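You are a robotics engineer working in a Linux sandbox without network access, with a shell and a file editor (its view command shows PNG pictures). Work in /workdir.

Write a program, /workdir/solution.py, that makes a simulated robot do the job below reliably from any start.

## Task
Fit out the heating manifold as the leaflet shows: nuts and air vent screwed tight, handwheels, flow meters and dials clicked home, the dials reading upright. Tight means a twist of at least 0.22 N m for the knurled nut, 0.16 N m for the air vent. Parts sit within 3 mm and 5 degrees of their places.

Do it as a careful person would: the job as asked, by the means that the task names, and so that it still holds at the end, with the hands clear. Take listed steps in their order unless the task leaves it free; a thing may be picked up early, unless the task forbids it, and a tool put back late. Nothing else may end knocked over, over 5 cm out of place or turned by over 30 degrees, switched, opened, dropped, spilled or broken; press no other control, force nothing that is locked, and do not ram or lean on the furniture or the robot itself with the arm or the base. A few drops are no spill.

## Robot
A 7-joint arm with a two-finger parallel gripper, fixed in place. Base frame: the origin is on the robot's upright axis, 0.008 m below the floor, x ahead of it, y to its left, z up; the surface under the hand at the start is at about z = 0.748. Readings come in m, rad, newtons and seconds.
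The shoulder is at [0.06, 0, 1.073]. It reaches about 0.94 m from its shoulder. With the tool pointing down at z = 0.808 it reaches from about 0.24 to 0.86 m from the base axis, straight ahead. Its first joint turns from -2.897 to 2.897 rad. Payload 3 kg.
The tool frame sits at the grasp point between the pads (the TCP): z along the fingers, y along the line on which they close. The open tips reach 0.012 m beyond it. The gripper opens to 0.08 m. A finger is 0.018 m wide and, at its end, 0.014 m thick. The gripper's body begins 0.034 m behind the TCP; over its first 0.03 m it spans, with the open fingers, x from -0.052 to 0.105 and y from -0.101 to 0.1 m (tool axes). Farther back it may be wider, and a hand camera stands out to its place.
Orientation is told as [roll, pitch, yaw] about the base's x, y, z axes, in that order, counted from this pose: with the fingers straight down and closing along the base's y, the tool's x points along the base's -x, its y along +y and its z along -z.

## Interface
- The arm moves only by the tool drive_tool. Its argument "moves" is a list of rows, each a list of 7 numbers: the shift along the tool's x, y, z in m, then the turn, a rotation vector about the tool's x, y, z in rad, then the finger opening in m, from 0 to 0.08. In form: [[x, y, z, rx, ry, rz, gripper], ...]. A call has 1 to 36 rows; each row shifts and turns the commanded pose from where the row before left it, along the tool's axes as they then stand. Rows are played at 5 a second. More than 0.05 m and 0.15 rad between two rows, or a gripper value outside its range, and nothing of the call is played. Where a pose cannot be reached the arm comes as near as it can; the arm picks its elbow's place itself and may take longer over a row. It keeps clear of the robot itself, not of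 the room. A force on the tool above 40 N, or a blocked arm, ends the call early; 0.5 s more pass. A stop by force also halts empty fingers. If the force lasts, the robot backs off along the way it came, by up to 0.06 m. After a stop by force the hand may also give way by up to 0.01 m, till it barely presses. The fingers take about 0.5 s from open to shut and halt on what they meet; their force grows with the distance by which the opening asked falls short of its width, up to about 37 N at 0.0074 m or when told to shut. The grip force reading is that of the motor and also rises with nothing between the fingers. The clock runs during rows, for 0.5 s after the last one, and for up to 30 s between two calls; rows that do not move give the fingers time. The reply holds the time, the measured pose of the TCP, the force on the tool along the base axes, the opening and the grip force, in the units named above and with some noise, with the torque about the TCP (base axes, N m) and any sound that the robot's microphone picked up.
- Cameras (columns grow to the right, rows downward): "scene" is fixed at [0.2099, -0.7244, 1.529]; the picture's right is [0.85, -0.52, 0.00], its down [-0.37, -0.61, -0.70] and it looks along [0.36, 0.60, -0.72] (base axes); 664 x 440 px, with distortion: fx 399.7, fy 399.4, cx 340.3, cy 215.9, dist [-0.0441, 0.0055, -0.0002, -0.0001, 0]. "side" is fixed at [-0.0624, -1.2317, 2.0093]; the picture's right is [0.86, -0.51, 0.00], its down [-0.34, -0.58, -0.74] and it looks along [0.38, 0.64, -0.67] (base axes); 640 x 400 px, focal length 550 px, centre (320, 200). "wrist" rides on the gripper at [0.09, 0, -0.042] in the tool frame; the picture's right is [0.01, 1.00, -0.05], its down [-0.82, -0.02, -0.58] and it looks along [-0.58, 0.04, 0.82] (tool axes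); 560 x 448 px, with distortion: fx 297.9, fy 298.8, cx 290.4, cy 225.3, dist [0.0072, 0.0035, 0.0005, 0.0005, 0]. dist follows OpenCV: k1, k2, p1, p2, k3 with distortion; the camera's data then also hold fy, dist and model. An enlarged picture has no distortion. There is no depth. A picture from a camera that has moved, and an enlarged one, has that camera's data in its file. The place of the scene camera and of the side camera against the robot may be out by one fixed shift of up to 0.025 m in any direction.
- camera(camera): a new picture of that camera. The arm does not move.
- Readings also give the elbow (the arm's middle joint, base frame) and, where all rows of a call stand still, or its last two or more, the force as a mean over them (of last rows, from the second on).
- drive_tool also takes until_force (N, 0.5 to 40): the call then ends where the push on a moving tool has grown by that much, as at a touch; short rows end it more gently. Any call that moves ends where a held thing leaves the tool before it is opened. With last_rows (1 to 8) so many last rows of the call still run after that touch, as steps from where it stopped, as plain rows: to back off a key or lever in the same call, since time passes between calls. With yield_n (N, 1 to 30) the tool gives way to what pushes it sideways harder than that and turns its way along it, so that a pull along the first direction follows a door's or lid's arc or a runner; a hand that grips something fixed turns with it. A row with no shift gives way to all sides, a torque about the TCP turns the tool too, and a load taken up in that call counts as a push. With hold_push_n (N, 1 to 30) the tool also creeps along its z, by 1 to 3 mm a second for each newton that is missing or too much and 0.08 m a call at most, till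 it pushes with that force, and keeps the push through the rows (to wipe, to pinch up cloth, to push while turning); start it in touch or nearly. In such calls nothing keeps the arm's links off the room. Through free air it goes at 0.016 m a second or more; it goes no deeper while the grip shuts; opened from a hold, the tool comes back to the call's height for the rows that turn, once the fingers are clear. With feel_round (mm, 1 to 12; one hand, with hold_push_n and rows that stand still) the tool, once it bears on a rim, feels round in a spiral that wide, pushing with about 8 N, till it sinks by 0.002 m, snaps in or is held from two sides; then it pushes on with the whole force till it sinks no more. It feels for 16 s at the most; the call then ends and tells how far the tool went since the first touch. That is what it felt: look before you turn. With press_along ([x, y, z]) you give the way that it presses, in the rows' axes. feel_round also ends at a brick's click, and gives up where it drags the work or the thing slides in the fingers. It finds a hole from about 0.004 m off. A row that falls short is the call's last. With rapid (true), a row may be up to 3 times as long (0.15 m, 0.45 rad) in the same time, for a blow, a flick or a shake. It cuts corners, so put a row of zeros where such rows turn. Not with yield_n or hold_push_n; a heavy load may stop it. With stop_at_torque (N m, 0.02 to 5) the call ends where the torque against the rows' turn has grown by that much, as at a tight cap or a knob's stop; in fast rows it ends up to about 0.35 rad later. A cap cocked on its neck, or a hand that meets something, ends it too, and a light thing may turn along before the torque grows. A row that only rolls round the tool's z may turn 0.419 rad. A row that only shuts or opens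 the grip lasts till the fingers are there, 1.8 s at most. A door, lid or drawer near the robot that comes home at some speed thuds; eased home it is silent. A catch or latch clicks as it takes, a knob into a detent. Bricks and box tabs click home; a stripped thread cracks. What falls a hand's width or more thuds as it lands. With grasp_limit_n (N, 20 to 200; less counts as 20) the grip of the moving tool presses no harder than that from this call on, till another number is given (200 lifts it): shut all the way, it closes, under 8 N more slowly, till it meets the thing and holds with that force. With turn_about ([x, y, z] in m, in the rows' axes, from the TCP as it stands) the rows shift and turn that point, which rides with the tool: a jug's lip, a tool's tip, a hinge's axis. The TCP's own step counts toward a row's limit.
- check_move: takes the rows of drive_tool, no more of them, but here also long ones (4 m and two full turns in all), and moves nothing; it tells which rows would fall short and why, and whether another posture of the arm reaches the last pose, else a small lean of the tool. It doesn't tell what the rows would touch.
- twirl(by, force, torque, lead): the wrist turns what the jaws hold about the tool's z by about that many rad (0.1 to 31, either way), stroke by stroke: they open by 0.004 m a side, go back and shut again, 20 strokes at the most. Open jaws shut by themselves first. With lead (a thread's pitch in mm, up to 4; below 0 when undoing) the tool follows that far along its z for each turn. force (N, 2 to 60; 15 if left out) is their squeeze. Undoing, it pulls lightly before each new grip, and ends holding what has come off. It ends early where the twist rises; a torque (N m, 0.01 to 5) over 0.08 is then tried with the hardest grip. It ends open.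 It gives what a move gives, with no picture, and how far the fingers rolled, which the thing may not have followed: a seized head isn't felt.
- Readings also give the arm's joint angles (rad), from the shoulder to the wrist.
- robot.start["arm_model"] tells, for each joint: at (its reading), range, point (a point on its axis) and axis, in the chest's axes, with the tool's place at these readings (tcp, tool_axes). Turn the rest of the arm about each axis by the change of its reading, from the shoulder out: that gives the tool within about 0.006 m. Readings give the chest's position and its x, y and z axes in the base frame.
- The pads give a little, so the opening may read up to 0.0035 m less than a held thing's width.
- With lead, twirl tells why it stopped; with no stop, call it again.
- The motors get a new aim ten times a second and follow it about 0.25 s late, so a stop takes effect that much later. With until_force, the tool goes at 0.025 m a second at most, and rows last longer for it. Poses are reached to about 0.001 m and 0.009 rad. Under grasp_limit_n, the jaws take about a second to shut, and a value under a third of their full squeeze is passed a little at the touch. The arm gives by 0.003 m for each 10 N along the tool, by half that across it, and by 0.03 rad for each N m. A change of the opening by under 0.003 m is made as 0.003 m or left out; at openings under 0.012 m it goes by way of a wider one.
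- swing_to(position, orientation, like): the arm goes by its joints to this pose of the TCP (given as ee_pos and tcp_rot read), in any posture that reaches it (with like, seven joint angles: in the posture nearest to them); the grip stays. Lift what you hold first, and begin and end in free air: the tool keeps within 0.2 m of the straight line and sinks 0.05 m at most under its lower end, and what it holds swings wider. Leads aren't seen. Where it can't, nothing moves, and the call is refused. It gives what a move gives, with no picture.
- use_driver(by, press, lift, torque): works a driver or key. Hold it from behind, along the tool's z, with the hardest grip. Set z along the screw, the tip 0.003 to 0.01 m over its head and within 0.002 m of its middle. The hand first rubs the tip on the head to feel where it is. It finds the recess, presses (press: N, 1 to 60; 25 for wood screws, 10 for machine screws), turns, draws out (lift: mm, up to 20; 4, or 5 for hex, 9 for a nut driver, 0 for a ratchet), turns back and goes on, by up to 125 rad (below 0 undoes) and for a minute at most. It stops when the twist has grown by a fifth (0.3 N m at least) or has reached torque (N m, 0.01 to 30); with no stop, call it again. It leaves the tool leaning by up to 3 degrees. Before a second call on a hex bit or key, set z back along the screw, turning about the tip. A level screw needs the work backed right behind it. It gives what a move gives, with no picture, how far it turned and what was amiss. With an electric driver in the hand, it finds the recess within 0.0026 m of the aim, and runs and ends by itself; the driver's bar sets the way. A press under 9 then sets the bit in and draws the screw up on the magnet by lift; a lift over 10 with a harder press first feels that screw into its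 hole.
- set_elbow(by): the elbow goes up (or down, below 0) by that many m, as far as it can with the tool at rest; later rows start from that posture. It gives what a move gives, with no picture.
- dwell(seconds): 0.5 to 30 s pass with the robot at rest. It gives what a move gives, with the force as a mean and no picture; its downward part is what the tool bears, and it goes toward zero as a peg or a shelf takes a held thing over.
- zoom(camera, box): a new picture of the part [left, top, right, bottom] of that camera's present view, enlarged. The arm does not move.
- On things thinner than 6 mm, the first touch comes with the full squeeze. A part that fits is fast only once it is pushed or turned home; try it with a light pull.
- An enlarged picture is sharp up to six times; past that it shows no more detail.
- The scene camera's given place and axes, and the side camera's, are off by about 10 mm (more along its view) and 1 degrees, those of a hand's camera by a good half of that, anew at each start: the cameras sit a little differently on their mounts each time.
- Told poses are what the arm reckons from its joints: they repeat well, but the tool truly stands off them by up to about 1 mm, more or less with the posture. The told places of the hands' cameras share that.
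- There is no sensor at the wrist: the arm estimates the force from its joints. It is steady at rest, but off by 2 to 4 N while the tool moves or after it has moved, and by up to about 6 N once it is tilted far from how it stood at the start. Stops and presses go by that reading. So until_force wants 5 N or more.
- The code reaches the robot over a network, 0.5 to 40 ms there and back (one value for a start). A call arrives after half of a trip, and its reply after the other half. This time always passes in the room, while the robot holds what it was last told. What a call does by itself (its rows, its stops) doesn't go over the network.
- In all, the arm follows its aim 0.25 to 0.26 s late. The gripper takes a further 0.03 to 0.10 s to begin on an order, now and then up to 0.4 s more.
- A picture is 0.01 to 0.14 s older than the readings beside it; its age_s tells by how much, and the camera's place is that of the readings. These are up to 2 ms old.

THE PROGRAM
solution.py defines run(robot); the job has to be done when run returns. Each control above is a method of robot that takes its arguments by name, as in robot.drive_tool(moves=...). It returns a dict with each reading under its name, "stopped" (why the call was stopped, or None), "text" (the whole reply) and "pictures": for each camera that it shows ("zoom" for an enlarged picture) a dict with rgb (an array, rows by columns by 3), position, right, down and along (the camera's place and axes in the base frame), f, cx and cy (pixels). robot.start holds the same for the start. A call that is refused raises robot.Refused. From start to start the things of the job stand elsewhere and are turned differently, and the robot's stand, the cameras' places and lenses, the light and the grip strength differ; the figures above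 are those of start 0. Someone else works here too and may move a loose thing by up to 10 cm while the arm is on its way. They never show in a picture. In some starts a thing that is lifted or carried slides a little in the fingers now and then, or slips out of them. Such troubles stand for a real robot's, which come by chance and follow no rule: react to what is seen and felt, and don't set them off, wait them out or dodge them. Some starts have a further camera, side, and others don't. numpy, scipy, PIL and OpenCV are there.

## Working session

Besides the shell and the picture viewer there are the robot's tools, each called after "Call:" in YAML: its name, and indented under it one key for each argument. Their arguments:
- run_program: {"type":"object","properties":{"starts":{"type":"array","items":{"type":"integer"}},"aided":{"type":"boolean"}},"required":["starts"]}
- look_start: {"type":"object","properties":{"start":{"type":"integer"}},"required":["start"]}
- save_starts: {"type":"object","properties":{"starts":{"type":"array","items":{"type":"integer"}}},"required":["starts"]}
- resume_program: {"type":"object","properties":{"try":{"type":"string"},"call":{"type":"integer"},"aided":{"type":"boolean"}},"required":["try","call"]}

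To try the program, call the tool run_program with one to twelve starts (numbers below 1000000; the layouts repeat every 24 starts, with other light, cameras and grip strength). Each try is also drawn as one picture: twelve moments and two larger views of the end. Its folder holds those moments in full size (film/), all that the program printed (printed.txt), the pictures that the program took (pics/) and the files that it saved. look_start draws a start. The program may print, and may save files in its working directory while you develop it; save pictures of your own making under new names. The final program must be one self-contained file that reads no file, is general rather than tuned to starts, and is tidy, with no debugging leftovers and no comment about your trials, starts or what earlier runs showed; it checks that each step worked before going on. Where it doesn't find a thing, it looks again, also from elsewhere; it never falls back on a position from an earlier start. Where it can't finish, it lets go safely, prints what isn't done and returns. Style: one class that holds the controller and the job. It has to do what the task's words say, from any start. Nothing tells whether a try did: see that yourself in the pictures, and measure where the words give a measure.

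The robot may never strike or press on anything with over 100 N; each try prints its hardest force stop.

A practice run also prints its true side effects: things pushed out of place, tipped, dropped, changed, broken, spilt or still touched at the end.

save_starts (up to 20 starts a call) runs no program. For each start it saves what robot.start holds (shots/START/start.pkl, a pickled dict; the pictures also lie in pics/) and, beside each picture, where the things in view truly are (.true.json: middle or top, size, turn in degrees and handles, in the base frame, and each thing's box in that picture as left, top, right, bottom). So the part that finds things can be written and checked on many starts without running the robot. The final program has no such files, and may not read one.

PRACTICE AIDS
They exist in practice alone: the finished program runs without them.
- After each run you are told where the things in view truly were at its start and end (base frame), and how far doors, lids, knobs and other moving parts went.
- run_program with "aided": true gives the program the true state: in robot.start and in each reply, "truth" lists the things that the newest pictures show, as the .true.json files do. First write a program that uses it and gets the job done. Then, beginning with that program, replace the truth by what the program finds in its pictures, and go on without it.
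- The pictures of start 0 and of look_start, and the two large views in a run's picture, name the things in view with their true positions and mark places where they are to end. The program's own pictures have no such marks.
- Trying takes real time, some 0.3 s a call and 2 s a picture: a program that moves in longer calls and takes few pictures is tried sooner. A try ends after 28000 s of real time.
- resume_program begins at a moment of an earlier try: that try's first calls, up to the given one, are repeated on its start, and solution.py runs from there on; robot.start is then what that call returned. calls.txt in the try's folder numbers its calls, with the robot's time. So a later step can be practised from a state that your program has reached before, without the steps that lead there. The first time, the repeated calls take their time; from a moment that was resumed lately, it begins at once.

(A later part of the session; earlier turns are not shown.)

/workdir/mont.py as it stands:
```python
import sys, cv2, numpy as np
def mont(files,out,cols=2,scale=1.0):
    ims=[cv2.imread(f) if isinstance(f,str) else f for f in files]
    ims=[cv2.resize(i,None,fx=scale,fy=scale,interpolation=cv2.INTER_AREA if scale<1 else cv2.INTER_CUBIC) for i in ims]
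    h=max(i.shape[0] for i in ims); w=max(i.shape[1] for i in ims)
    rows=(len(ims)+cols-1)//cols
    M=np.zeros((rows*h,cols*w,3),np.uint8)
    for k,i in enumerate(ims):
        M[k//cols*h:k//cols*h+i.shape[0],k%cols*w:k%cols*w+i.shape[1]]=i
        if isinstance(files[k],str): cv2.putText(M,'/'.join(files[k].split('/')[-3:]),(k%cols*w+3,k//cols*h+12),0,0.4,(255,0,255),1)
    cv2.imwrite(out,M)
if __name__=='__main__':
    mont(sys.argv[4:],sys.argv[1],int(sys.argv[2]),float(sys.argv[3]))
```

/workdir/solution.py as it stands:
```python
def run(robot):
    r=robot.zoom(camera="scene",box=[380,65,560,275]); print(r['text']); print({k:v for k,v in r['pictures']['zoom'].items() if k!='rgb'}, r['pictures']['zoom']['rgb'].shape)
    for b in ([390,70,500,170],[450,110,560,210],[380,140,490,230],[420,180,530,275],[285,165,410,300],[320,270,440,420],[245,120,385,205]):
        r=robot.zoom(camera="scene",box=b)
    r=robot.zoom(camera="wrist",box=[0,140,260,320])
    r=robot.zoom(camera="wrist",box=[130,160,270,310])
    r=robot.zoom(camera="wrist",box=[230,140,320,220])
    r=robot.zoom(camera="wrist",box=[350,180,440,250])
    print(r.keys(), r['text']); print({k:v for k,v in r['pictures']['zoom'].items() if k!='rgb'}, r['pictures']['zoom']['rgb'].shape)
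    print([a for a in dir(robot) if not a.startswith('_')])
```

View /workdir/tmp/a.png

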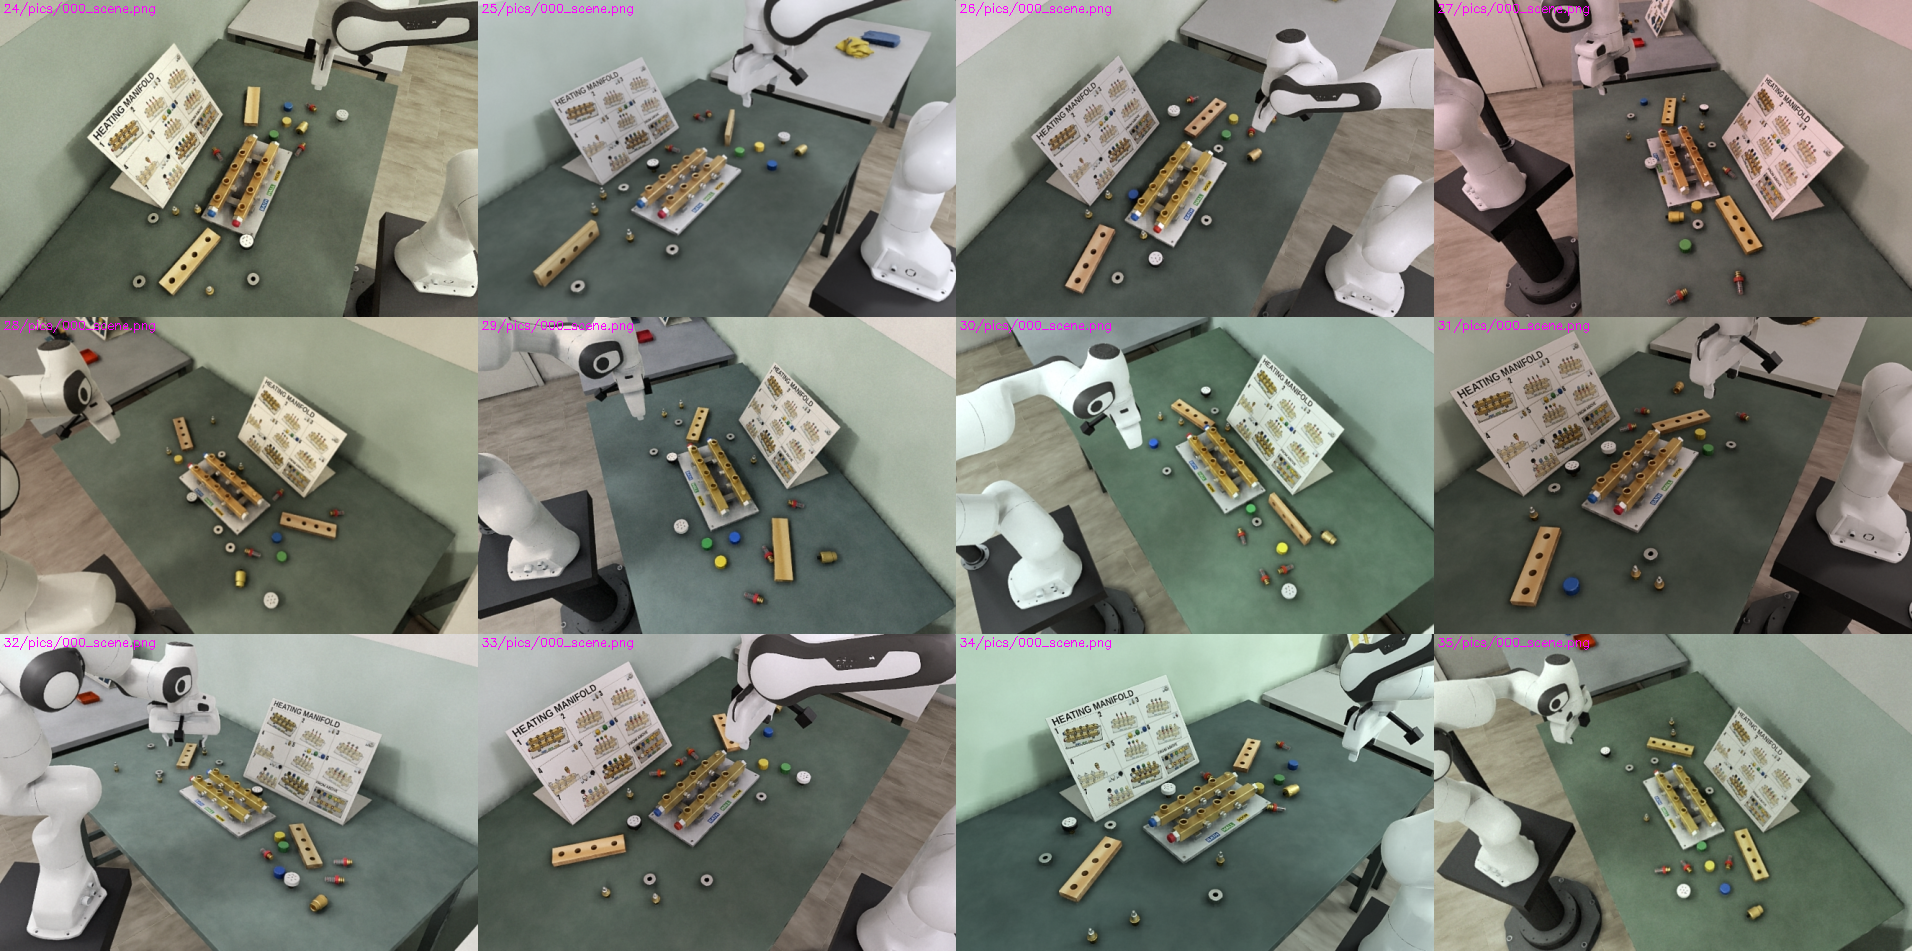

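```bash
cd /workdir; mkdir -p exp; cat > exp/base.py <<'E'
import numpy as np, time, pickle, os, sys
from scipy.spatial.transform import Rotation as Rot
R0=np.diag([-1.,1,-1])
def RPY(r,p,y): return Rot.from_euler('xyz',[r,p,y]).as_matrix()@R0
class B:
    def __init__(s,robot):
        s.r=robot; s.take(robot.start); s.g=robot.start['opening']; s.log=[]
    def take(s,r):
        s.last=r; s.p=np.array(r['ee_pos'],float); s.R=RPY(*r['tcp_rot']); return r
    def rows(s,way,step=0.045,turn=0.14):
        p,R=s.p,s.R; rows=[]
        for p1,R1 in way:
            p1=np.array(p1,float); rv=Rot.from_matrix(R.T@R1).as_rotvec()
            n=max(1,int(np.ceil(max(np.linalg.norm(p1-p)/step,np.linalg.norm(rv)/turn))))
            for i in range(n):
                Ri=R@Rot.from_rotvec(rv*i/n).as_matrix()
                rows.append([*map(float,Ri.T@(p1-p)/n),*map(float,rv/n),float(s.g)])
            p,R=p1,R1
        return rows
    def go(s,p,R=None,step=0.045,turn=0.14,v=True,**kw):
        R=s.R if R is None else R
        rows=s.rows([(p,R)],step,turn)
        for i in range(0,len(rows),36):
            t=time.time()
            r=s.take(s.r.drive_tool(moves=rows[i:i+36],**kw))
            if r['stopped']: break
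        if v: print('go',np.round(p,4),'err',np.round((s.p-p)*1000,1),np.round(Rot.from_matrix(R.T@s.R).as_rotvec(),4),'F',r['force'],'M',r['moment'],'o',r['opening'],r['grasp_force'],'t',r['t'],r['stopped'],s.extra(r))
        return r
    def extra(s,r):
        return {k:v for k,v in r.items() if k not in ('stopped','text','t','ee_pos','tcp_rot','force','moment','opening','grasp_force','joint angles','elbow','chest position','chest axes','pictures','truth')}
    def grip(s,g,n=1,**kw):
        s.g=g; r=s.take(s.r.drive_tool(moves=[[0,0,0,0,0,0,g]]*n,**kw)); print('grip',g,r['ee_pos'],'F',r['force'],'o',r['opening'],r['grasp_force'],'t',r['t'],r['stopped'],s.extra(r)); return r
    def pic(s,cam='wrist',box=None,tag=''):
        r=s.r.camera(camera=cam) if box is None else s.r.zoom(camera=cam,box=[int(b) for b in box])
        pc=r['pictures'][cam if box is None else 'zoom']
        s.log.append(dict(pc,tag=tag,cam=cam,p=s.p,R=s.R,q=s.last['joint angles'],opening=s.last['opening'],truth=r.get('truth')))
        return pc
    def proj(s,pc,P):
        d=np.array(P)-pc['position']; z=d@pc['along']
        return np.array([pc['cx']+pc['f']*(d@pc['right'])/z,pc['cy']+pc['f']*(d@pc['down'])/z]),z
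    def zoomat(s,cam,pc,P,half,tag=''):
        u,z=s.proj(pc,P); h=half*pc['f']/z; H,W=pc['rgb'].shape[:2]; w=h*W/H
        u=np.clip(u,[w,h],[W-w,H-h])
        return s.pic(cam,[u[0]-w,u[1]-h,u[0]+w,u[1]+h],tag)
    def save(s): pickle.dump(s.log,open('log.pkl','wb'))
E
cat > exp/e1.py <<'E'
def run(robot):
    b=B(robot); print(os.getcwd(), os.listdir('.'))
    t=time.time(); r=b.go([0.45,-0.3,0.95],RPY(0,0,0)); print(time.time()-t, r['text'], list(r.get('pictures',{})))
    for i in range(3): b.grip(0.08)
    print(robot.check_move(moves=[[-0.6,0,0,0,0,0,0.08]]))
    print(robot.check_move(moves=[[-0.1,0,0,0,0,3.0,0.08]]))
    print(robot.check_move(moves=[[-0.1,0,0,0,0,0.0,0.08]]))
    sc=robot.start['pictures']['scene']
    P=np.array([0.42,-0.35,1.08]); d=P-sc['position']; d/=np.linalg.norm(d)
    h=np.cross(d,[0,0,1]); h/=np.linalg.norm(h); z=np.cross(d,h)
    if z[2]>0: z=-z
    for x in (-h,-d,d):
        R=np.c_[x,np.cross(z,x),z]
        b.go(P+0.05*z,R); b.go(P+0.05*z,R); print(b.last['joint angles'])
        t=time.time(); b.zoomat('scene',sc,P-0.03*z,0.13,'hand'); print(time.time()-t)
        if x is not d: b.go(P+0.05*z,np.c_[-h,np.cross(z,-h),z])
    b.go([0.45,-0.1,1.05],RPY(0,0,0))
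    C=np.array([0.63,-0.1,0.80])
    for yaw,pitch,roll in ((0,0.6,0),(0,0.1,0),(1.3,0.3,0),(-1.3,0.3,0),(2.0,0.6,0),(0,-0.3,0),(-1.4,-0.1,0)):
        R=RPY(roll,pitch,yaw)
        cam=C-0.26*(R@np.array([-0.50,0.04,0.87]))
        p=cam-R@np.array([0.09,0,-0.042])
        b.go(p,R); b.go(p,R); print(b.last['joint angles'])
        pc=b.pic(tag='man')
        for dy in (-0.1,0,0.1):
            b.zoomat('wrist',pc,C+[0.2*dy,dy,0],0.075,'manz')
    b.save()
E
cat exp/base.py exp/e1.py > solution.py
```

```text
(no output)
```

Call:
run_program:
  starts: [0]
  aided: true

```text
start 0: the program ran to its end; ended at 53 s after 61 calls; force stops 0; side effects: none; picture: runs/004_start0/film.png
truly, at the start (base frame, m): valve insert middle [0.727, 0.046, 0.77], turned -150.0 degrees; valve insert middle [0.79, 0.072, 0.77], turned 141.0 degrees; valve insert middle [0.605, 0.261, 0.77], turned 123.0 degrees; knurled nut middle [0.798, 0.294, 0.755], turned 23.0 degrees; knurled nut middle [0.504, 0.197, 0.755], turned 8.0 degrees; knurled nut middle [0.847, 0.111, 0.755], turned 170.0 degrees; blue handwheel middle [0.561, -0.478, 0.759], turned -93.0 degrees; green handwheel middle [0.578, -0.319, 0.759], turned -96.0 degrees; yellow handwheel middle [0.548, -0.397, 0.759], turned -95.0 degrees; flow meter middle [0.472, -0.283, 0.759], turned 150.0 degrees; flow meter middle [0.744, -0.178, 0.759], turned 139.0 degrees; flow meter middle [0.475, -0.503, 0.759], turned 11.0 degrees; pressure gauge middle [0.55, 0.108, 0.767], turned 68.0 degrees; dial thermometer middle [0.355, -0.475, 0.767], turned -15.0 degrees; air vent middle [0.487, -0.377, 0.764], turned -106.0 degrees; valve block middle [0.687, 0.196, 0.757], turned -110.0 degrees
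truly, at the end (base frame, m): valve insert middle [0.727, 0.046, 0.77], turned -150.0 degrees; valve insert middle [0.79, 0.072, 0.77], turned 141.0 degrees; valve insert middle [0.605, 0.261, 0.77], turned 123.0 degrees; knurled nut middle [0.798, 0.294, 0.755], turned 23.0 degrees; knurled nut middle [0.504, 0.197, 0.755], turned 8.0 degrees; knurled nut middle [0.847, 0.111, 0.755], turned 170.0 degrees; blue handwheel middle [0.561, -0.478, 0.759], turned -93.0 degrees; green handwheel middle [0.578, -0.319, 0.759], turned -96.0 degrees; yellow handwheel middle [0.548, -0.397, 0.759], turned -95.0 degrees; flow meter middle [0.472, -0.283, 0.759], turned 150.0 degrees; flow meter middle [0.744, -0.178, 0.759], turned 139.0 degrees; flow meter middle [0.475, -0.503, 0.759], turned 11.0 degrees; pressure gauge middle [0.55, 0.108, 0.767], turned 68.0 degrees; dial thermometer middle [0.355, -0.475, 0.767], turned -15.0 degrees; air vent middle [0.487, -0.377, 0.764], turned -106.0 degrees; valve block middle [0.687, 0.196, 0.757], turned -110.0 degrees
 -0.0038] F [0.2, 0.0, -0.9] M [-0.12, 0.01, -0.02] o 0.08 0.0 t 32.4 None {"joints allow a turn about the tool's z of": [4.014, -2.269]}
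go [ 0.6444 -0.0872  0.9878] err [-0.6  0.4 -0.1] [-0.0015 -0.003   0.0048] F [1.0, -1.0, -0.1] M [-0.03, 0.07, -0.07] o 0.08 0.1 t 33.2 None {"joints allow a turn about the tool's z of": [4.014, -2.269]}
[0.801, 0.398, -0.946, 1.974, 0.033, 0.976, -1.429]
go [ 0.6243 -0.1184  0.9878] err [-0.1 -0.5 -0.1] [ 0.0006  0.005  -0.0019] F [1.4, -0.1, -1.6] M [0.01, 0.07, 0.16] o 0.08 0.0 t 37.7 None {"joints allow a turn about the tool's z of": [1.745, -4.363]}
go [ 0.6243 -0.1184  0.9878] err [ 0.3 -0.5  0. ] [ 0.003 -0.007  0.   ] F [1.3, -0.6, -2.1] M [0.07, 0.1, 0.07] o 0.08 0.0 t 38.4 None {"joints allow a turn about the tool's z of": [1.745, -4.363]}
[0.78, 0.632, -1.246, 1.88, 0.827, 1.384, 0.531]
go [ 0.6099 -0.0311  0.9746] err [  5.9 -31.8   6. ] [ 0.4913 -0.0162 -1.0171] F [-2.0, -0.9, -1.2] M [0.02, -0.36, 0.07] o 0.08 0.0 t 42.2 None {'out of reach, approached as far as the arm can': 'row 15 (row 15: joint 7 at its end (1 is at the shoulder); short by 0.004 m and 0.14 rad)', "joints allow a turn about the tool's z of": [0.0, -5.76]}
go [ 0.6099 -0.0311  0.9746] err [  5.9 -32.7   5.5] [ 0.4941 -0.0069 -1.0152] F [-2.7, -0.9, -0.4] M [0.04, -0.36, 0.07] o 0.08 0.0 t 43.0 None {'out of reach, approached as far as the arm can': 'row 1 (row 1: joint 7 at its end (1 is at the shoulder); short by 0.004 m and 0.122 rad)', "joints allow a turn about the tool's z of": [0.0, -5.76]}
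[1.45, 0.981, -1.567, 2.358, 1.538, 0.75, 2.07]
go [ 0.5374 -0.1104  0.9642] err [-0.3  0.8 -0.3] [ 0.0008  0.001  -0.0038] F [-0.1, -1.1, -0.4] M [0.15, -0.18, -0.04] o 0.08 0.0 t 48.3 None {"joints allow a turn about the tool's z of": [3.142, -2.967]}
go [ 0.5374 -0.1104  0.9642] err [ 0.2 -0.6 -0.3] [0.    0.002 0.   ] F [0.0, -0.3, -0.6] M [0.09, -0.19, -0.09] o 0.08 0.0 t 49.0 None {"joints allow a turn about the tool's z of": [3.142, -2.967]}
[1.457, 0.775, -1.693, 2.487, 1.251, 0.866, -1.082]
go [ 0.6099 -0.0444  0.9793] err [ 0.  -0.3  0.2] [0.0034 0.001  0.0139] F [0.1, -1.3, -0.5] M [0.16, -0.05, -0.07] o 0.08 0.1 t 52.0 None {"joints allow a turn about the tool's z of": [1.396, -4.887]}
go [ 0.6099 -0.0444  0.9793] err [ 0.  -0.3  0.2] [ 0.0013 -0.     -0.007 ] F [-0.1, -0.9, -0.7] M [0.09, -0.1, -0.05] o 0.08 0.0 t 52.7 None {"joints allow a turn about the tool's z of": [1.396, -4.887]}
[1.3, 1.096, -1.613, 2.1, 1.073, 1.292, 0.641]
```

```bash
cd /workdir; ls runs/*/ | tail -12
```

```text
pics
printed.txt
solution.py

runs/004_start0/:
calls.txt
film
film.png
log.pkl
pics
printed.txt
solution.py
```

```bash
cd /workdir; head -c 5500 runs/004_start0/printed.txt; ls runs/004_start0/pics | head -20 | tr '\n' ' '; python3 mont.py tmp/a.png 2 1.4 runs/004_start0/pics/00{1,2,3}_zoom*.png
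```

```text
/workdir/runs/004_start0 ['.link', 'solution.py', 'printed.txt', 'pics']
go [ 0.45 -0.3   0.95] err [-0.1  0.1  0.9] [-0.002  0.     0.   ] F [1.1, 0.6, 0.0] M [0.0, 0.01, 0.0] o 0.08 0.0 t 2.7 None {"joints allow a turn about the tool's z of": [3.316, -2.967]}
1.7416045665740967 t: 2.7
ee_pos: [0.4499, -0.2999, 0.9509]
tcp_rot: [0.002, 0.0, 0.0]
force: [1.1, 0.6, 0.0]
moment: [0.0, 0.01, 0.0]
opening: 0.08
grasp_force: 0.0
joint angles: [0.358, 0.021, -1.014, 2.398, 0.028, 0.735, -0.675]
elbow: [0.131, -0.048, 1.3881]
joints allow a turn about the tool's z of: [3.316, -2.967]
chest position: [-0.0, 0.0001, 1.073]
chest axes: [[1.0, -0.0001, 0.0], [0.0001, 1.0, 0.0], [0.0, 0.0, 1.0]] []
grip 0.08 [0.4502, -0.2995, 0.9501] F [0.5, 0.5, -0.2] o 0.08 0.0 t 3.4 None {'mean force': [0.39, 0.5, -0.2], "joints allow a turn about the tool's z of": [3.316, -2.967]}
grip 0.08 [0.4503, -0.2995, 0.9501] F [0.3, 0.3, -0.3] o 0.08 0.1 t 4.2 None {'mean force': [0.36, 0.51, -0.17], "joints allow a turn about the tool's z of": [3.316, -2.967]}
grip 0.08 [0.4503, -0.2995, 0.9501] F [0.4, 0.5, -0.2] o 0.08 0.1 t 4.9 None {'mean force': [0.32, 0.52, -0.18], "joints allow a turn about the tool's z of": [3.316, -2.967]}
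{'stopped': None, 'text': 'would fall short: row 1 (row 1: the arm is stretched; short by 0.246 m and 0.0 rad; no clear posture reaches the last pose from here)', 'would fall short': 'row 1 (row 1: the arm is stretched; short by 0.246 m and 0.0 rad; no clear posture reaches the last pose from here)', 'truth': [{'name': 'valve insert', 'centre': [0.727, 0.046, 0.77], 'size': [0.021, 0.021, 0.046], 'yaw': -150.0, 'tilt': 0, 'foot_top_z': [0.748, 0.793]}, {'name': 'valve insert', 'centre': [0.79, 0.072, 0.77], 'size': [0.021, 0.021, 0.046], 'yaw': 141.0, 'tilt': 0, 'foot_top_z': [0.748, 0.793]}, {'name': 'valve insert', 'centre': [0.605, 0.261, 0.77], 'size': [0.021, 0.021, 0.046], 'yaw': 123.0, 'tilt': 0, 'foot_top_z': [0.748, 0.793]}, {'name': 'knurled nut', 'centre': [0.798, 0.294, 0.755], 'size': [0.032, 0.032, 0.015], 'yaw': 23.0, 'tilt': 0, 'foot_top_z': [0.748, 0.763]}, {'name': 'knurled nut', 'centre': [0.504, 0.197, 0.755], 'size': [0.032, 0.032, 0.015], 'yaw': 8.0, 'tilt': 0, 'foot_top_z': [0.748, 0.763]}, {'name': 'knurled nut', 'centre': [0.847, 0.111, 0.755], 'size': [0.032, 0.032, 0.015], 'yaw': 170.0, 'tilt': 0, 'foot_top_z': [0.748, 0.763]}, {'name': 'blue handwheel', 'centre': [0.561, -0.478, 0.759], 'size': [0.034, 0.034, 0.022], 'yaw': -93.0, 'tilt': 0, 'foot_top_z': [0.748, 0.77]}, {'name': 'green handwheel', 'centre': [0.578, -0.319, 0.759], 'size': [0.034, 0.034, 0.022], 'yaw': -96.0, 'tilt': 0, 'foot_top_z': [0.748, 0.77]}, {'name': 'yellow handwheel', 'centre': [0.548, -0.397, 0.759], 'size': [0.034, 0.034, 0.022], 'yaw': -95.0, 'tilt': 0, 'foot_top_z': [0.748, 0.77]}, {'name': 'flow meter', 'centre': [0.472, -0.283, 0.759], 'size': [0.024, 0.024, 0.056], 'yaw': 150.0, 'tilt': 99, 'foot_top_z': [0.738, 0.78]}, {'name': 'flow meter', 'centre': [0.744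, -0.178, 0.759], 'size': [0.024, 0.024, 0.056], 'yaw': 139.0, 'tilt': 99, 'foot_top_z': [0.743, 0.775]}, {'name': 'flow meter', 'centre': [0.475, -0.503, 0.759], 'size': [0.024, 0.024, 0.056], 'yaw': 11.0, 'tilt': 99, 'foot_top_z': [0.741, 0.778]}, {'name': 'pressure gauge', 'centre': [0.55, 0.108, 0.767], 'size': [0.044, 0.044, 0.04], 'yaw': 68.0, 'tilt': 0, 'foot_top_z': [0.748, 0.787]}, {'name': 'dial thermometer', 'centre': [0.355, -0.475, 0.767], 'size': [0.044, 0.044, 0.04], 'yaw': -15.0, 'tilt': 0, 'foot_top_z': [0.748, 0.787]}, {'name': 'air vent', 'centre': [0.487, -0.377, 0.764], 'size': [0.032, 0.032, 0.055], 'yaw': -106.0, 'tilt': 90, 'foot_top_z': [0.748, 0.78]}, {'name': 'meter block', 'centre': [0.697, -0.445, 0.757], 'size': [0.2, 0.05, 0.018], 'yaw': 103.0, 'tilt': 180, 'foot_top_z': [0.748, 0.766]}], 'pictures': {}}
{'stopped': None, 'text': 'every row is in reach', 'every row is in reach': '', 'truth': [{'name': 'valve insert', 'centre': [0.727, 0.046, 0.77], 'size': [0.021, 0.021, 0.046], 'yaw': -150.0, 'tilt': 0, 'foot_top_z': [0.748, 0.793]}, {'name': 'valve insert', 'centre': [0.79, 0.072, 0.77], 'size': [0.021, 0.021, 0.046], 'yaw': 141.0, 'tilt': 0, 'foot_top_z': [0.748, 0.793]}, {'name': 'valve insert', 'centre': [0.605, 0.261, 0.77], 'size': [0.021, 0.021, 0.046], 'yaw': 123.0, 'tilt': 0, 'foot_top_z': [0.748, 0.793]}, {'name': 'knurled nut', 'centre': [0.798, 0.294, 0.755], 'size': [0.032, 0.032, 0.015], 'yaw': 23.0, 'tilt': 0, 'foot_top_z': [0.748, 0.763]}, {'name': 'knurled nut', 'centre': [0.504, 0.197, 0.755], 'size': [0.032, 0.032, 0.015], 'yaw': 8.0, 'tilt': 0, 'foot_top_z': [0.748, 0.763]}, {'name': 'knurled nut', 'centre': [0.847, 0.111, 0.755], 'size': [0.032, 0.032, 0.015], 'yaw': 170.0, 'tilt': 0, 'foot_top_z': [0.748, 0.763]}, {'name':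 'blue handwheel', 'centre': [0.561, -0.478, 0.759], 'size': [0.034, 0.034, 0.022], 'yaw': -93.0, 'tilt': 0, 'foot_top_z': [0.748, 0.77]}, {'name': 'green handwheel', 'centre': [0.578, -0.319, 0.759], 'size': [0.034, 0.034, 0.022], 'yaw': -96.0, 'tilt': 0, 'foot_top_z': [0.748, 0.77]}, {'name': 'yellow handwheel', 'centre': [0.548, -0.397, 0.759], 'size': [0.034, 0.034, 0.022], 'yaw': -95.0, 'tilt': 0, 'foot_top_z': [0.748, 0.77]}, {'name': 'flow meter', 'centre': [0.472, -0.283, 0.759], 'size': [0.024, 0.024, 0.056], 'yaw': 150.0, 'tilt': 99, 'foot_top_z': [0.738, 0.78]}, {'name': 'flow meter', 'centre': [0.744, -0.178, 0.759], 'size': [0.024, 0.024, 0.056], 'yaw': 000_scene.json 000_scene.png 000_side.json 000_side.png 000_wrist.json 000_wrist.png 011_zoom.json 011_zoom.png 016_zoom.json 016_zoom.png 021_zoom.json 021_zoom.png 026_wrist.json 026_wrist.png 027_zoom.json 027_zoom.png 028_zoom.json 028_zoom.png 029_zoom.json 029_zoom.png [ WARN:0@0.007] global loadsave.cpp:275 findDecoder imread_('runs/004_start0/pics/001_zoom*.png'): can't open/read file: check file path/integrity
[ WARN:0@0.007] global loadsave.cpp:275 findDecoder imread_('runs/004_start0/pics/002_zoom*.png'): can't open/read file: check file path/integrity
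[ WARN:0@0.007] global loadsave.cpp:275 findDecoder imread_('runs/004_start0/pics/003_zoom*.png'): can't open/read file: check file path/integrity
Traceback (most recent call last):
  File "/workdir/mont.py", line 13, in <module>
    mont(sys.argv[4:],sys.argv[1],int(sys.argv[2]),float(sys.argv[3]))
    ~~~~^^^^^^^^^^^^^^^^^^^^^^^^^^^^^^^^^^^^^^^^^^^^^^^^^^^^^^^^^^^^^^
  File "/workdir/mont.py", line 4, in mont
    ims=[cv2.resize(i,None,fx=scale,fy=scale,interpolation=cv2.INTER_AREA if scale<1 else cv2.INTER_CUBIC) for i in ims]
         ~~~~~~~~~~^^^^^^^^^^^^^^^^^^^^^^^^^^^^^^^^^^^^^^^^^^^^^^^^^^^^^^^^^^^^^^^^^^^^^^^^^^^^^^^^^^^^^^^
cv2.error: OpenCV(4.12.0) /io/opencv/modules/imgproc/src/resize.cpp:4208: error: (-215:Assertion failed) !ssize.empty() in function 'resize'
```

View /workdir/tmp/a.png

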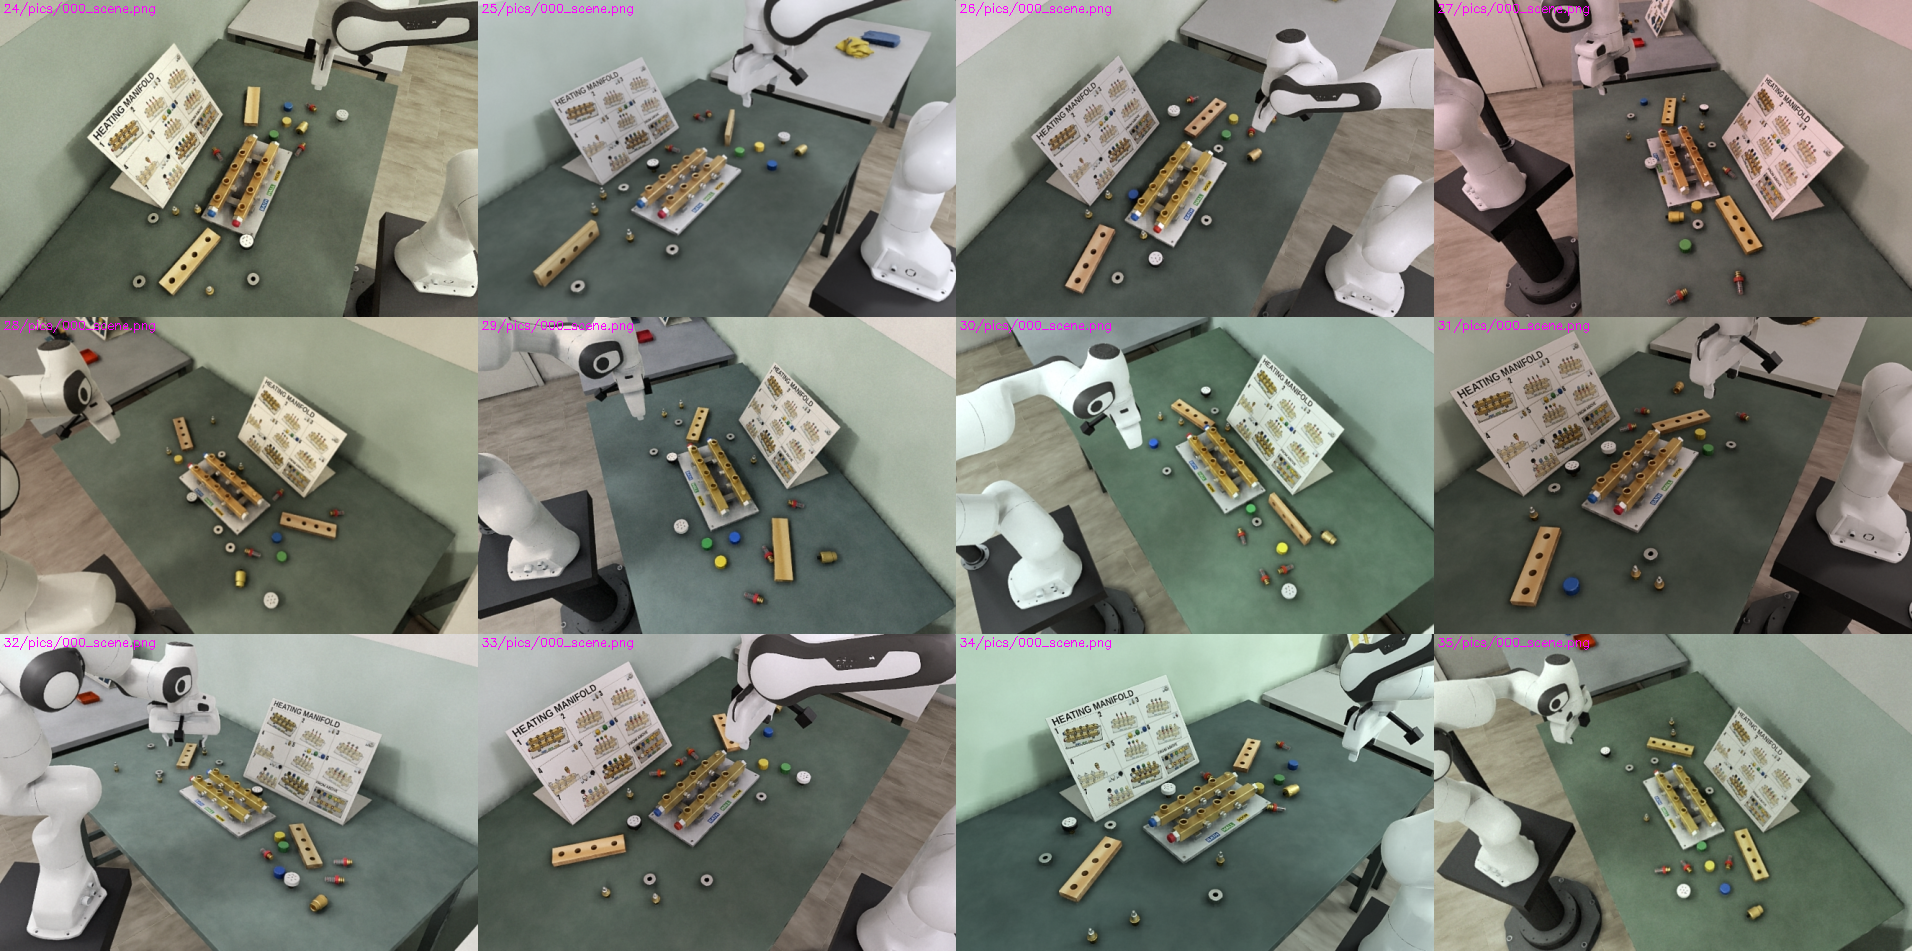

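```bash
cd /workdir; grep -v truth runs/004_start0/printed.txt | sed -n 18,45p | cut -c1-130; python3 mont.py tmp/a.png 2 1.3 runs/004_start0/pics/0{11,16,21}_zoom*.png;  python3 mont.py tmp/b.png 4 0.85 runs/004_start0/pics/0{26,27,28,29,38,39,40,41,44,45,46,47}_*.png
```

```text
go [ 0.4023 -0.3815  1.0454] err [0.1 0.  0.5] [-0.0008 -0.0023  0.0047] F [0.5, 1.5, -2.3] M [-0.27, 0.05, -0.2] o 0.08 0.1 t 7.0
go [ 0.4023 -0.3815  1.0454] err [ 0.4 -0.2 -0.4] [-0.0028  0.0046 -0.0025] F [0.2, 1.1, -1.8] M [-0.23, -0.02, -0.14] o 0.08 0.1 
[0.206, -0.103, -0.803, 2.314, -1.028, 1.114, 0.503]
0.7669703960418701
go [ 0.4023 -0.3815  1.0454] err [-0.1  0.3  0.5] [ 0.0052 -0.0016  0.0026] F [0.6, -0.9, -2.5] M [-0.12, 0.06, -0.26] o 0.08 0.1 
go [ 0.4023 -0.3815  1.0454] err [-0.3  0.1  0.1] [ 0.      0.0002 -0.0039] F [3.1, -0.2, -2.1] M [-0.2, 0.25, -0.3] o 0.08 0.1 t 
go [ 0.4023 -0.3815  1.0454] err [-0.2  0.2 -0. ] [ 0.0011  0.0002 -0.0011] F [2.7, 0.1, -1.7] M [-0.18, 0.21, -0.26] o 0.08 0.1 t
[0.302, -0.122, -0.895, 2.318, -1.049, 1.126, -1.056]
0.7313344478607178
go [ 0.4023 -0.3815  1.0454] err [-0.4  0.  -0.2] [-0.0068 -0.0016  0.004 ] F [0.8, -0.2, -0.7] M [-0.14, 0.03, -0.08] o 0.08 0.1 
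go [ 0.4023 -0.3815  1.0454] err [ 0.1  0.4 -0.5] [ 0.0039 -0.0052 -0.0001] F [1.4, 0.4, -1.2] M [-0.15, 0.07, -0.19] o 0.08 0.1 t
go [ 0.4023 -0.3815  1.0454] err [-0.5 -0.3  0.3] [ 0.0032  0.0048 -0.0008] F [0.6, 0.5, -0.9] M [-0.12, -0.01, -0.14] o 0.08 0.1 
[0.136, -0.101, -0.738, 2.316, -1.021, 1.107, 2.068]
0.643559455871582
go [ 0.45 -0.1   1.05] err [-0.3  0.5 -0.8] [ 0.005 -0.002 -0.005] F [-1.3, -1.9, 0.4] M [0.2, -0.2, 0.0] o 0.08 0.0 t 22.7 None {
go [ 0.701  -0.1104  0.9746] err [-0.8  0.2  0.2] [ 0.004 -0.     0.   ] F [1.1, 0.8, -2.8] M [-0.07, 0.21, -0.03] o 0.08 0.1 t 25
go [ 0.701  -0.1104  0.9746] err [ 0.  -0.4 -0.7] [-0.0039  0.     -0.0017] F [-0.5, -0.3, -2.0] M [0.08, 0.18, -0.02] o 0.08 0.1 
[0.222, 1.049, -0.792, 0.864, 0.459, 1.995, -0.389]
go [ 0.6086 -0.1104  0.9873] err [0.2 0.5 0. ] [0.0036 0.005  0.004 ] F [2.2, -1.4, -0.6] M [0.09, 0.22, 0.02] o 0.08 0.1 t 28.9 N
go [ 0.6086 -0.1104  0.9873] err [-0.2 -0.4  0. ] [-0.0072 -0.002   0.002 ] F [1.1, -1.0, -0.2] M [0.02, 0.07, 0.02] o 0.08 0.1 t 
[0.885, 0.408, -1.162, 2.032, 0.403, 1.08, -0.48]
go [ 0.6444 -0.0872  0.9878] err [ 0.5  0.2 -0.1] [ 0.0062  0.005  -0.0038] F [0.2, 0.0, -0.9] M [-0.12, 0.01, -0.02] o 0.08 0.0 t
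go [ 0.6444 -0.0872  0.9878] err [-0.6  0.4 -0.1] [-0.0015 -0.003   0.0048] F [1.0, -1.0, -0.1] M [-0.03, 0.07, -0.07] o 0.08 0.1 
[0.801, 0.398, -0.946, 1.974, 0.033, 0.976, -1.429]
go [ 0.6243 -0.1184  0.9878] err [-0.1 -0.5 -0.1] [ 0.0006  0.005  -0.0019] F [1.4, -0.1, -1.6] M [0.01, 0.07, 0.16] o 0.08 0.0 t 
go [ 0.6243 -0.1184  0.9878] err [ 0.3 -0.5  0. ] [ 0.003 -0.007  0.   ] F [1.3, -0.6, -2.1] M [0.07, 0.1, 0.07] o 0.08 0.0 t 38.4
[0.78, 0.632, -1.246, 1.88, 0.827, 1.384, 0.531]
go [ 0.6099 -0.0311  0.9746] err [  5.9 -31.8   6. ] [ 0.4913 -0.0162 -1.0171] F [-2.0, -0.9, -1.2] M [0.02, -0.36, 0.07] o 0.08 0[ WARN:0@0.032] global loadsave.cpp:275 findDecoder imread_('runs/004_start0/pics/038_*.png'): can't open/read file: check file path/integrity
[ WARN:0@0.051] global loadsave.cpp:275 findDecoder imread_('runs/004_start0/pics/044_*.png'): can't open/read file: check file path/integrity
[ WARN:0@0.051] global loadsave.cpp:275 findDecoder imread_('runs/004_start0/pics/045_*.png'): can't open/read file: check file path/integrity
Traceback (most recent call last):
  File "/workdir/mont.py", line 13, in <module>
    mont(sys.argv[4:],sys.argv[1],int(sys.argv[2]),float(sys.argv[3]))
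    ~~~~^^^^^^^^^^^^^^^^^^^^^^^^^^^^^^^^^^^^^^^^^^^^^^^^^^^^^^^^^^^^^^
  File "/workdir/mont.py", line 4, in mont
    ims=[cv2.resize(i,None,fx=scale,fy=scale,interpolation=cv2.INTER_AREA if scale<1 else cv2.INTER_CUBIC) for i in ims]
         ~~~~~~~~~~^^^^^^^^^^^^^^^^^^^^^^^^^^^^^^^^^^^^^^^^^^^^^^^^^^^^^^^^^^^^^^^^^^^^^^^^^^^^^^^^^^^^^^^
cv2.error: OpenCV(4.12.0) /io/opencv/modules/imgproc/src/resize.cpp:4208: error: (-215:Assertion failed) !ssize.empty() in function 'resize'
```

View /workdir/tmp/a.png

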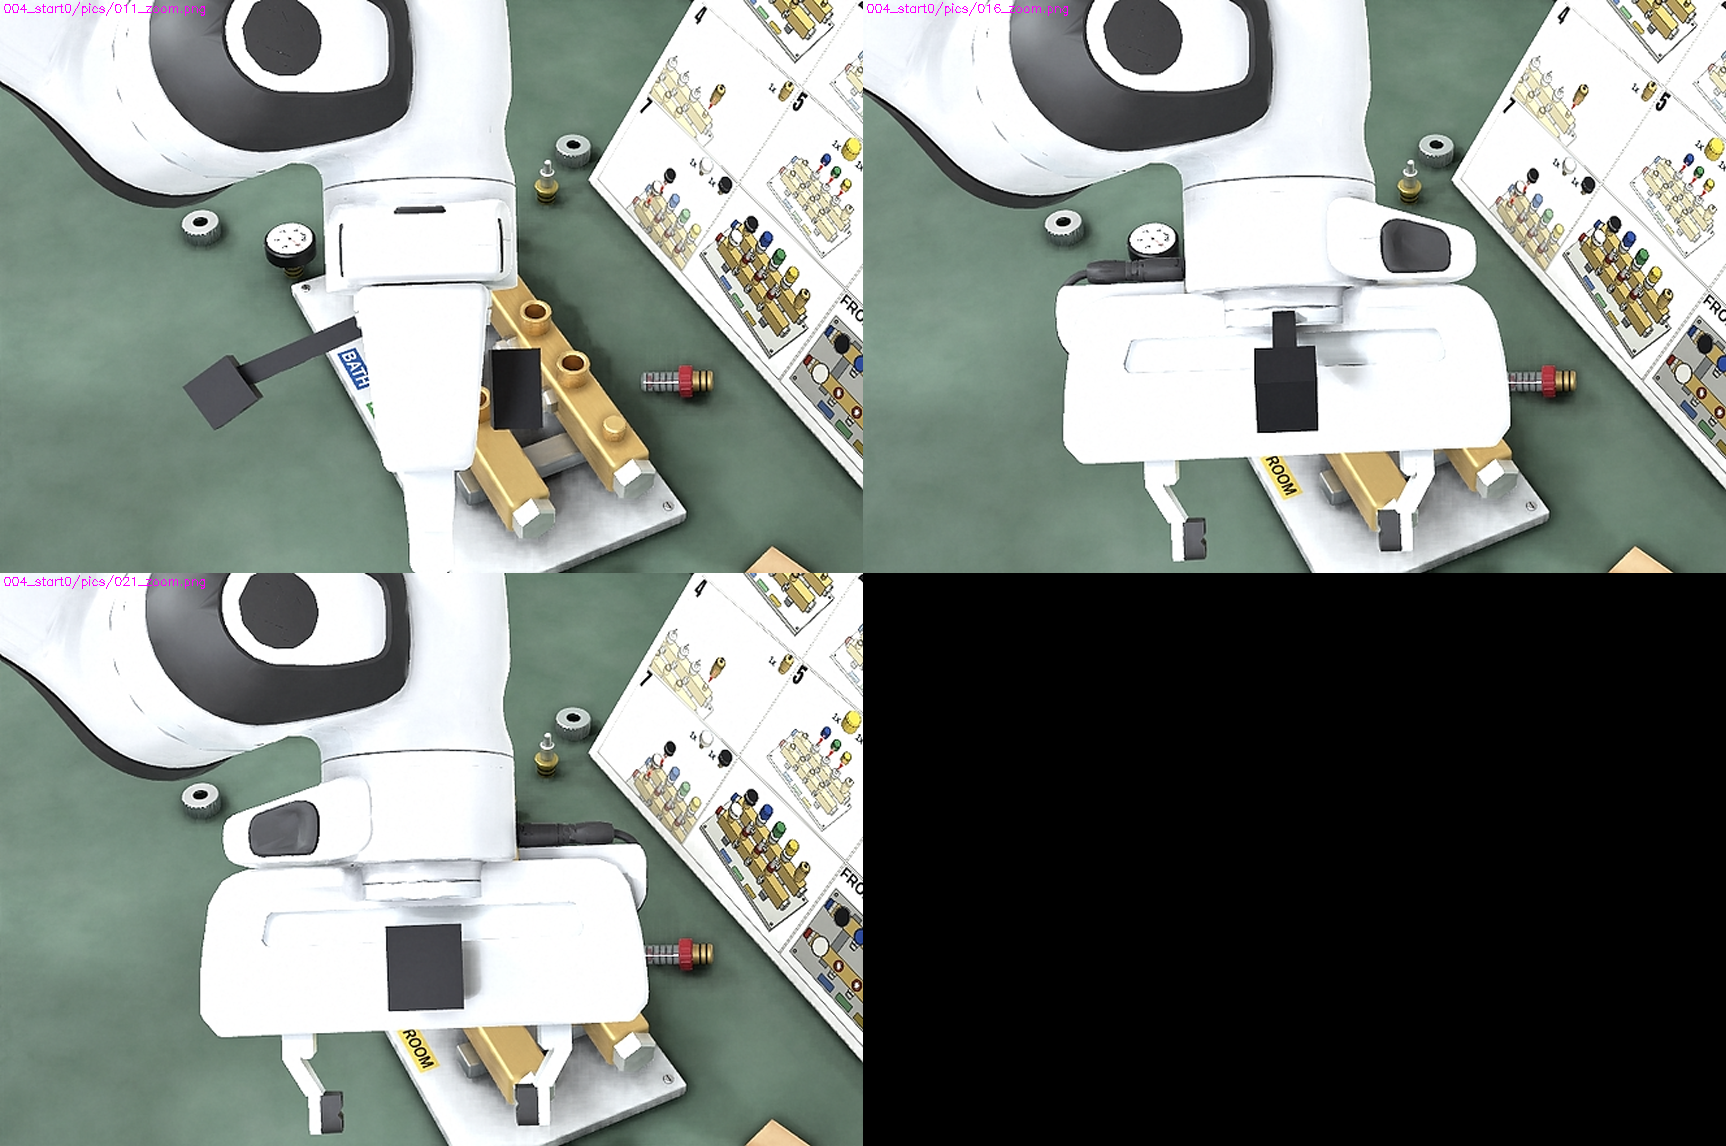

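View /workdir/tmp/b.png

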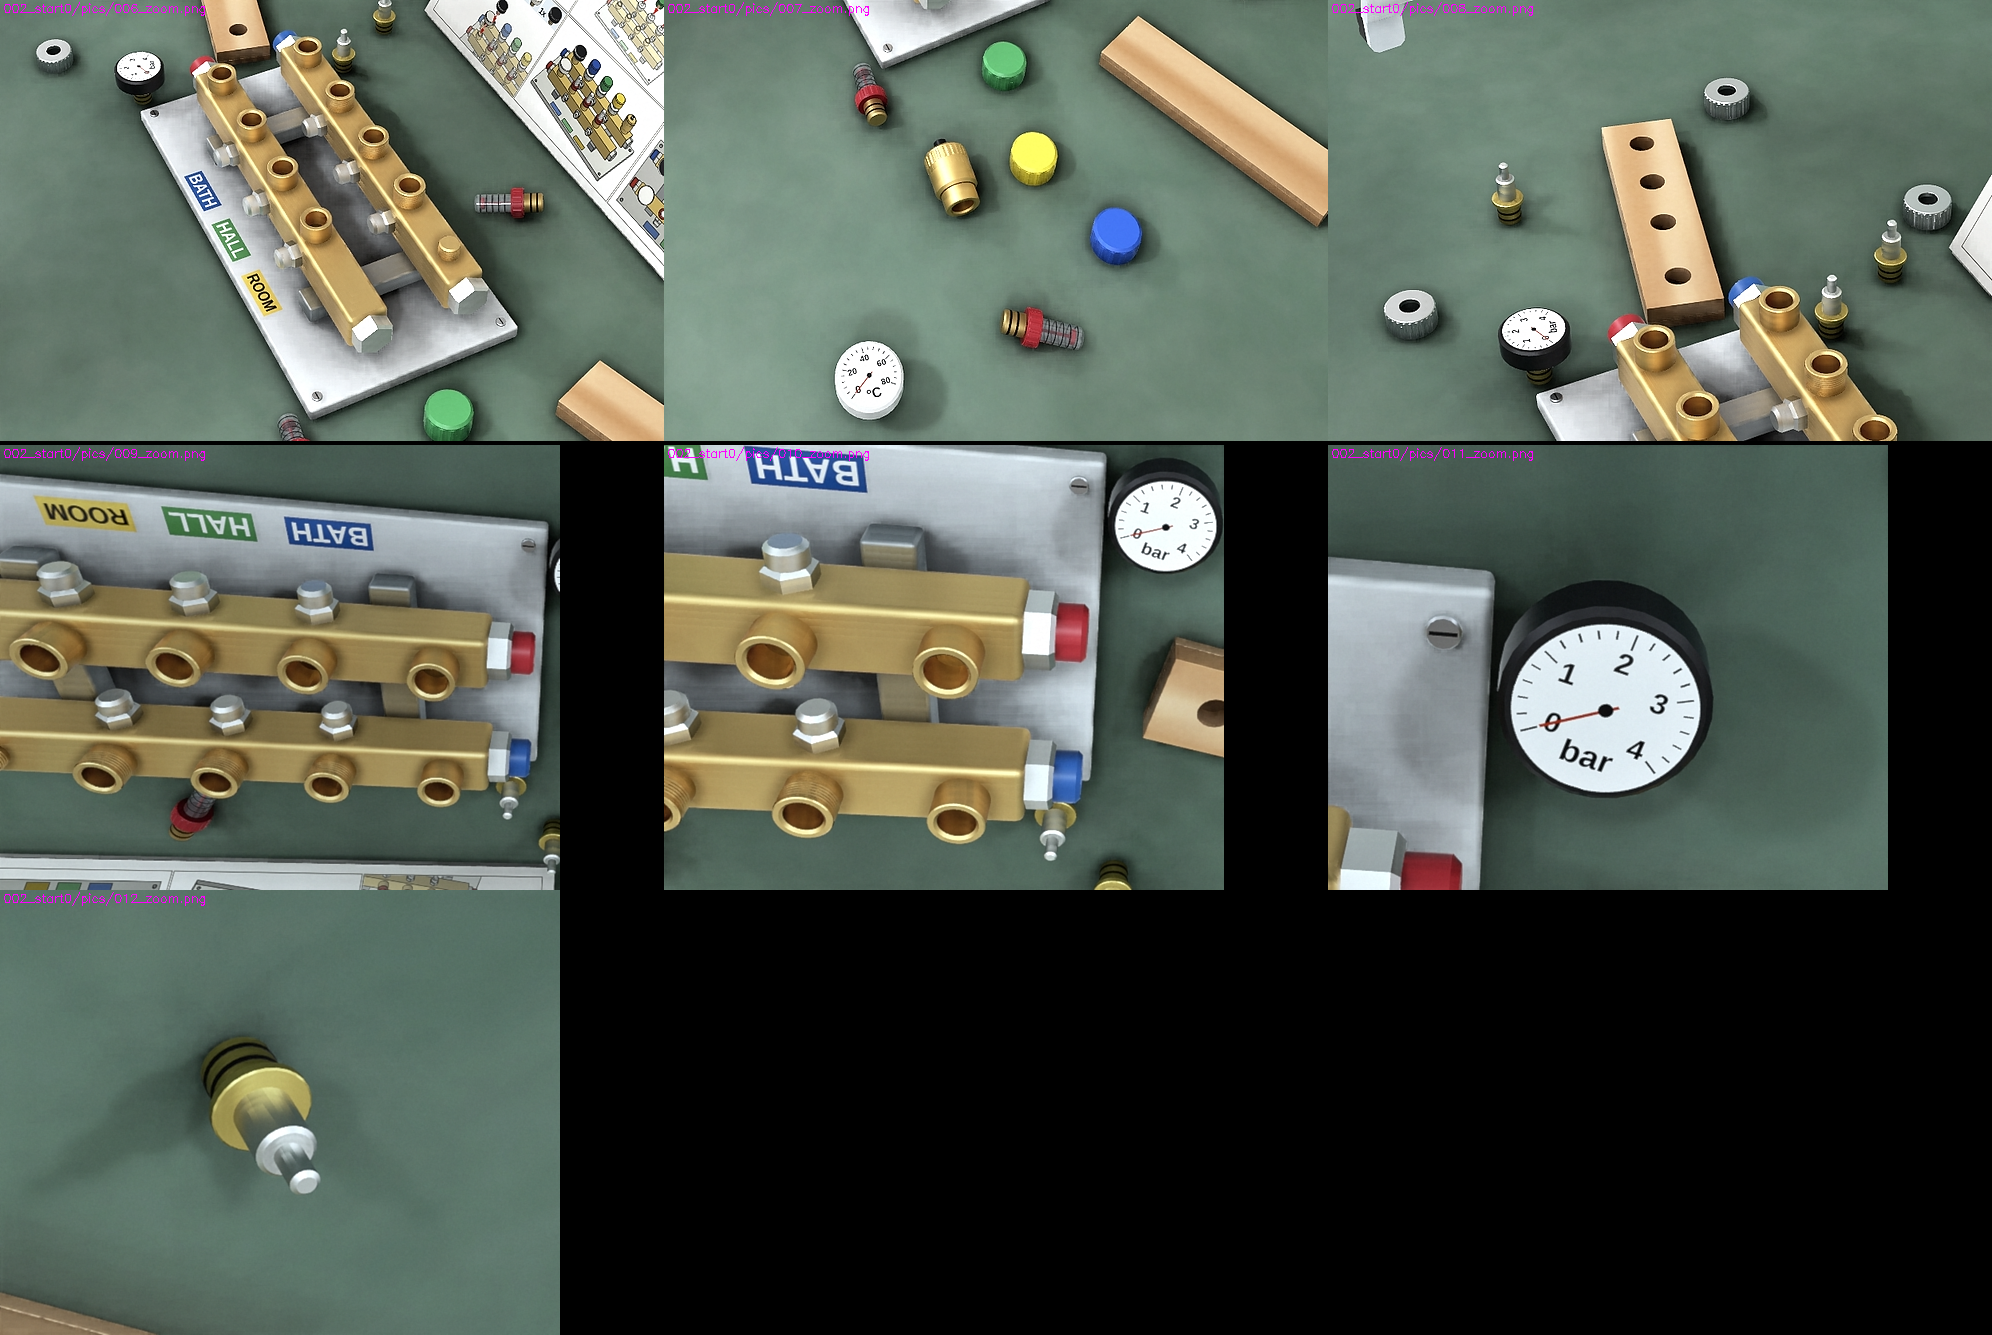

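```bash
cd /workdir; rm tmp/*.png; python3 - <<'E'
import pickle,cv2
from mont import mont
L=pickle.load(open('runs/004_start0/log.pkl','rb'))[3:]
mont([L[i]['rgb'][...,::-1].copy() for i in (0,1,2,3,8,9,10,11,20,21,22,23)],'tmp/a.png',4,0.85)
E
```

```text
(no output)
```

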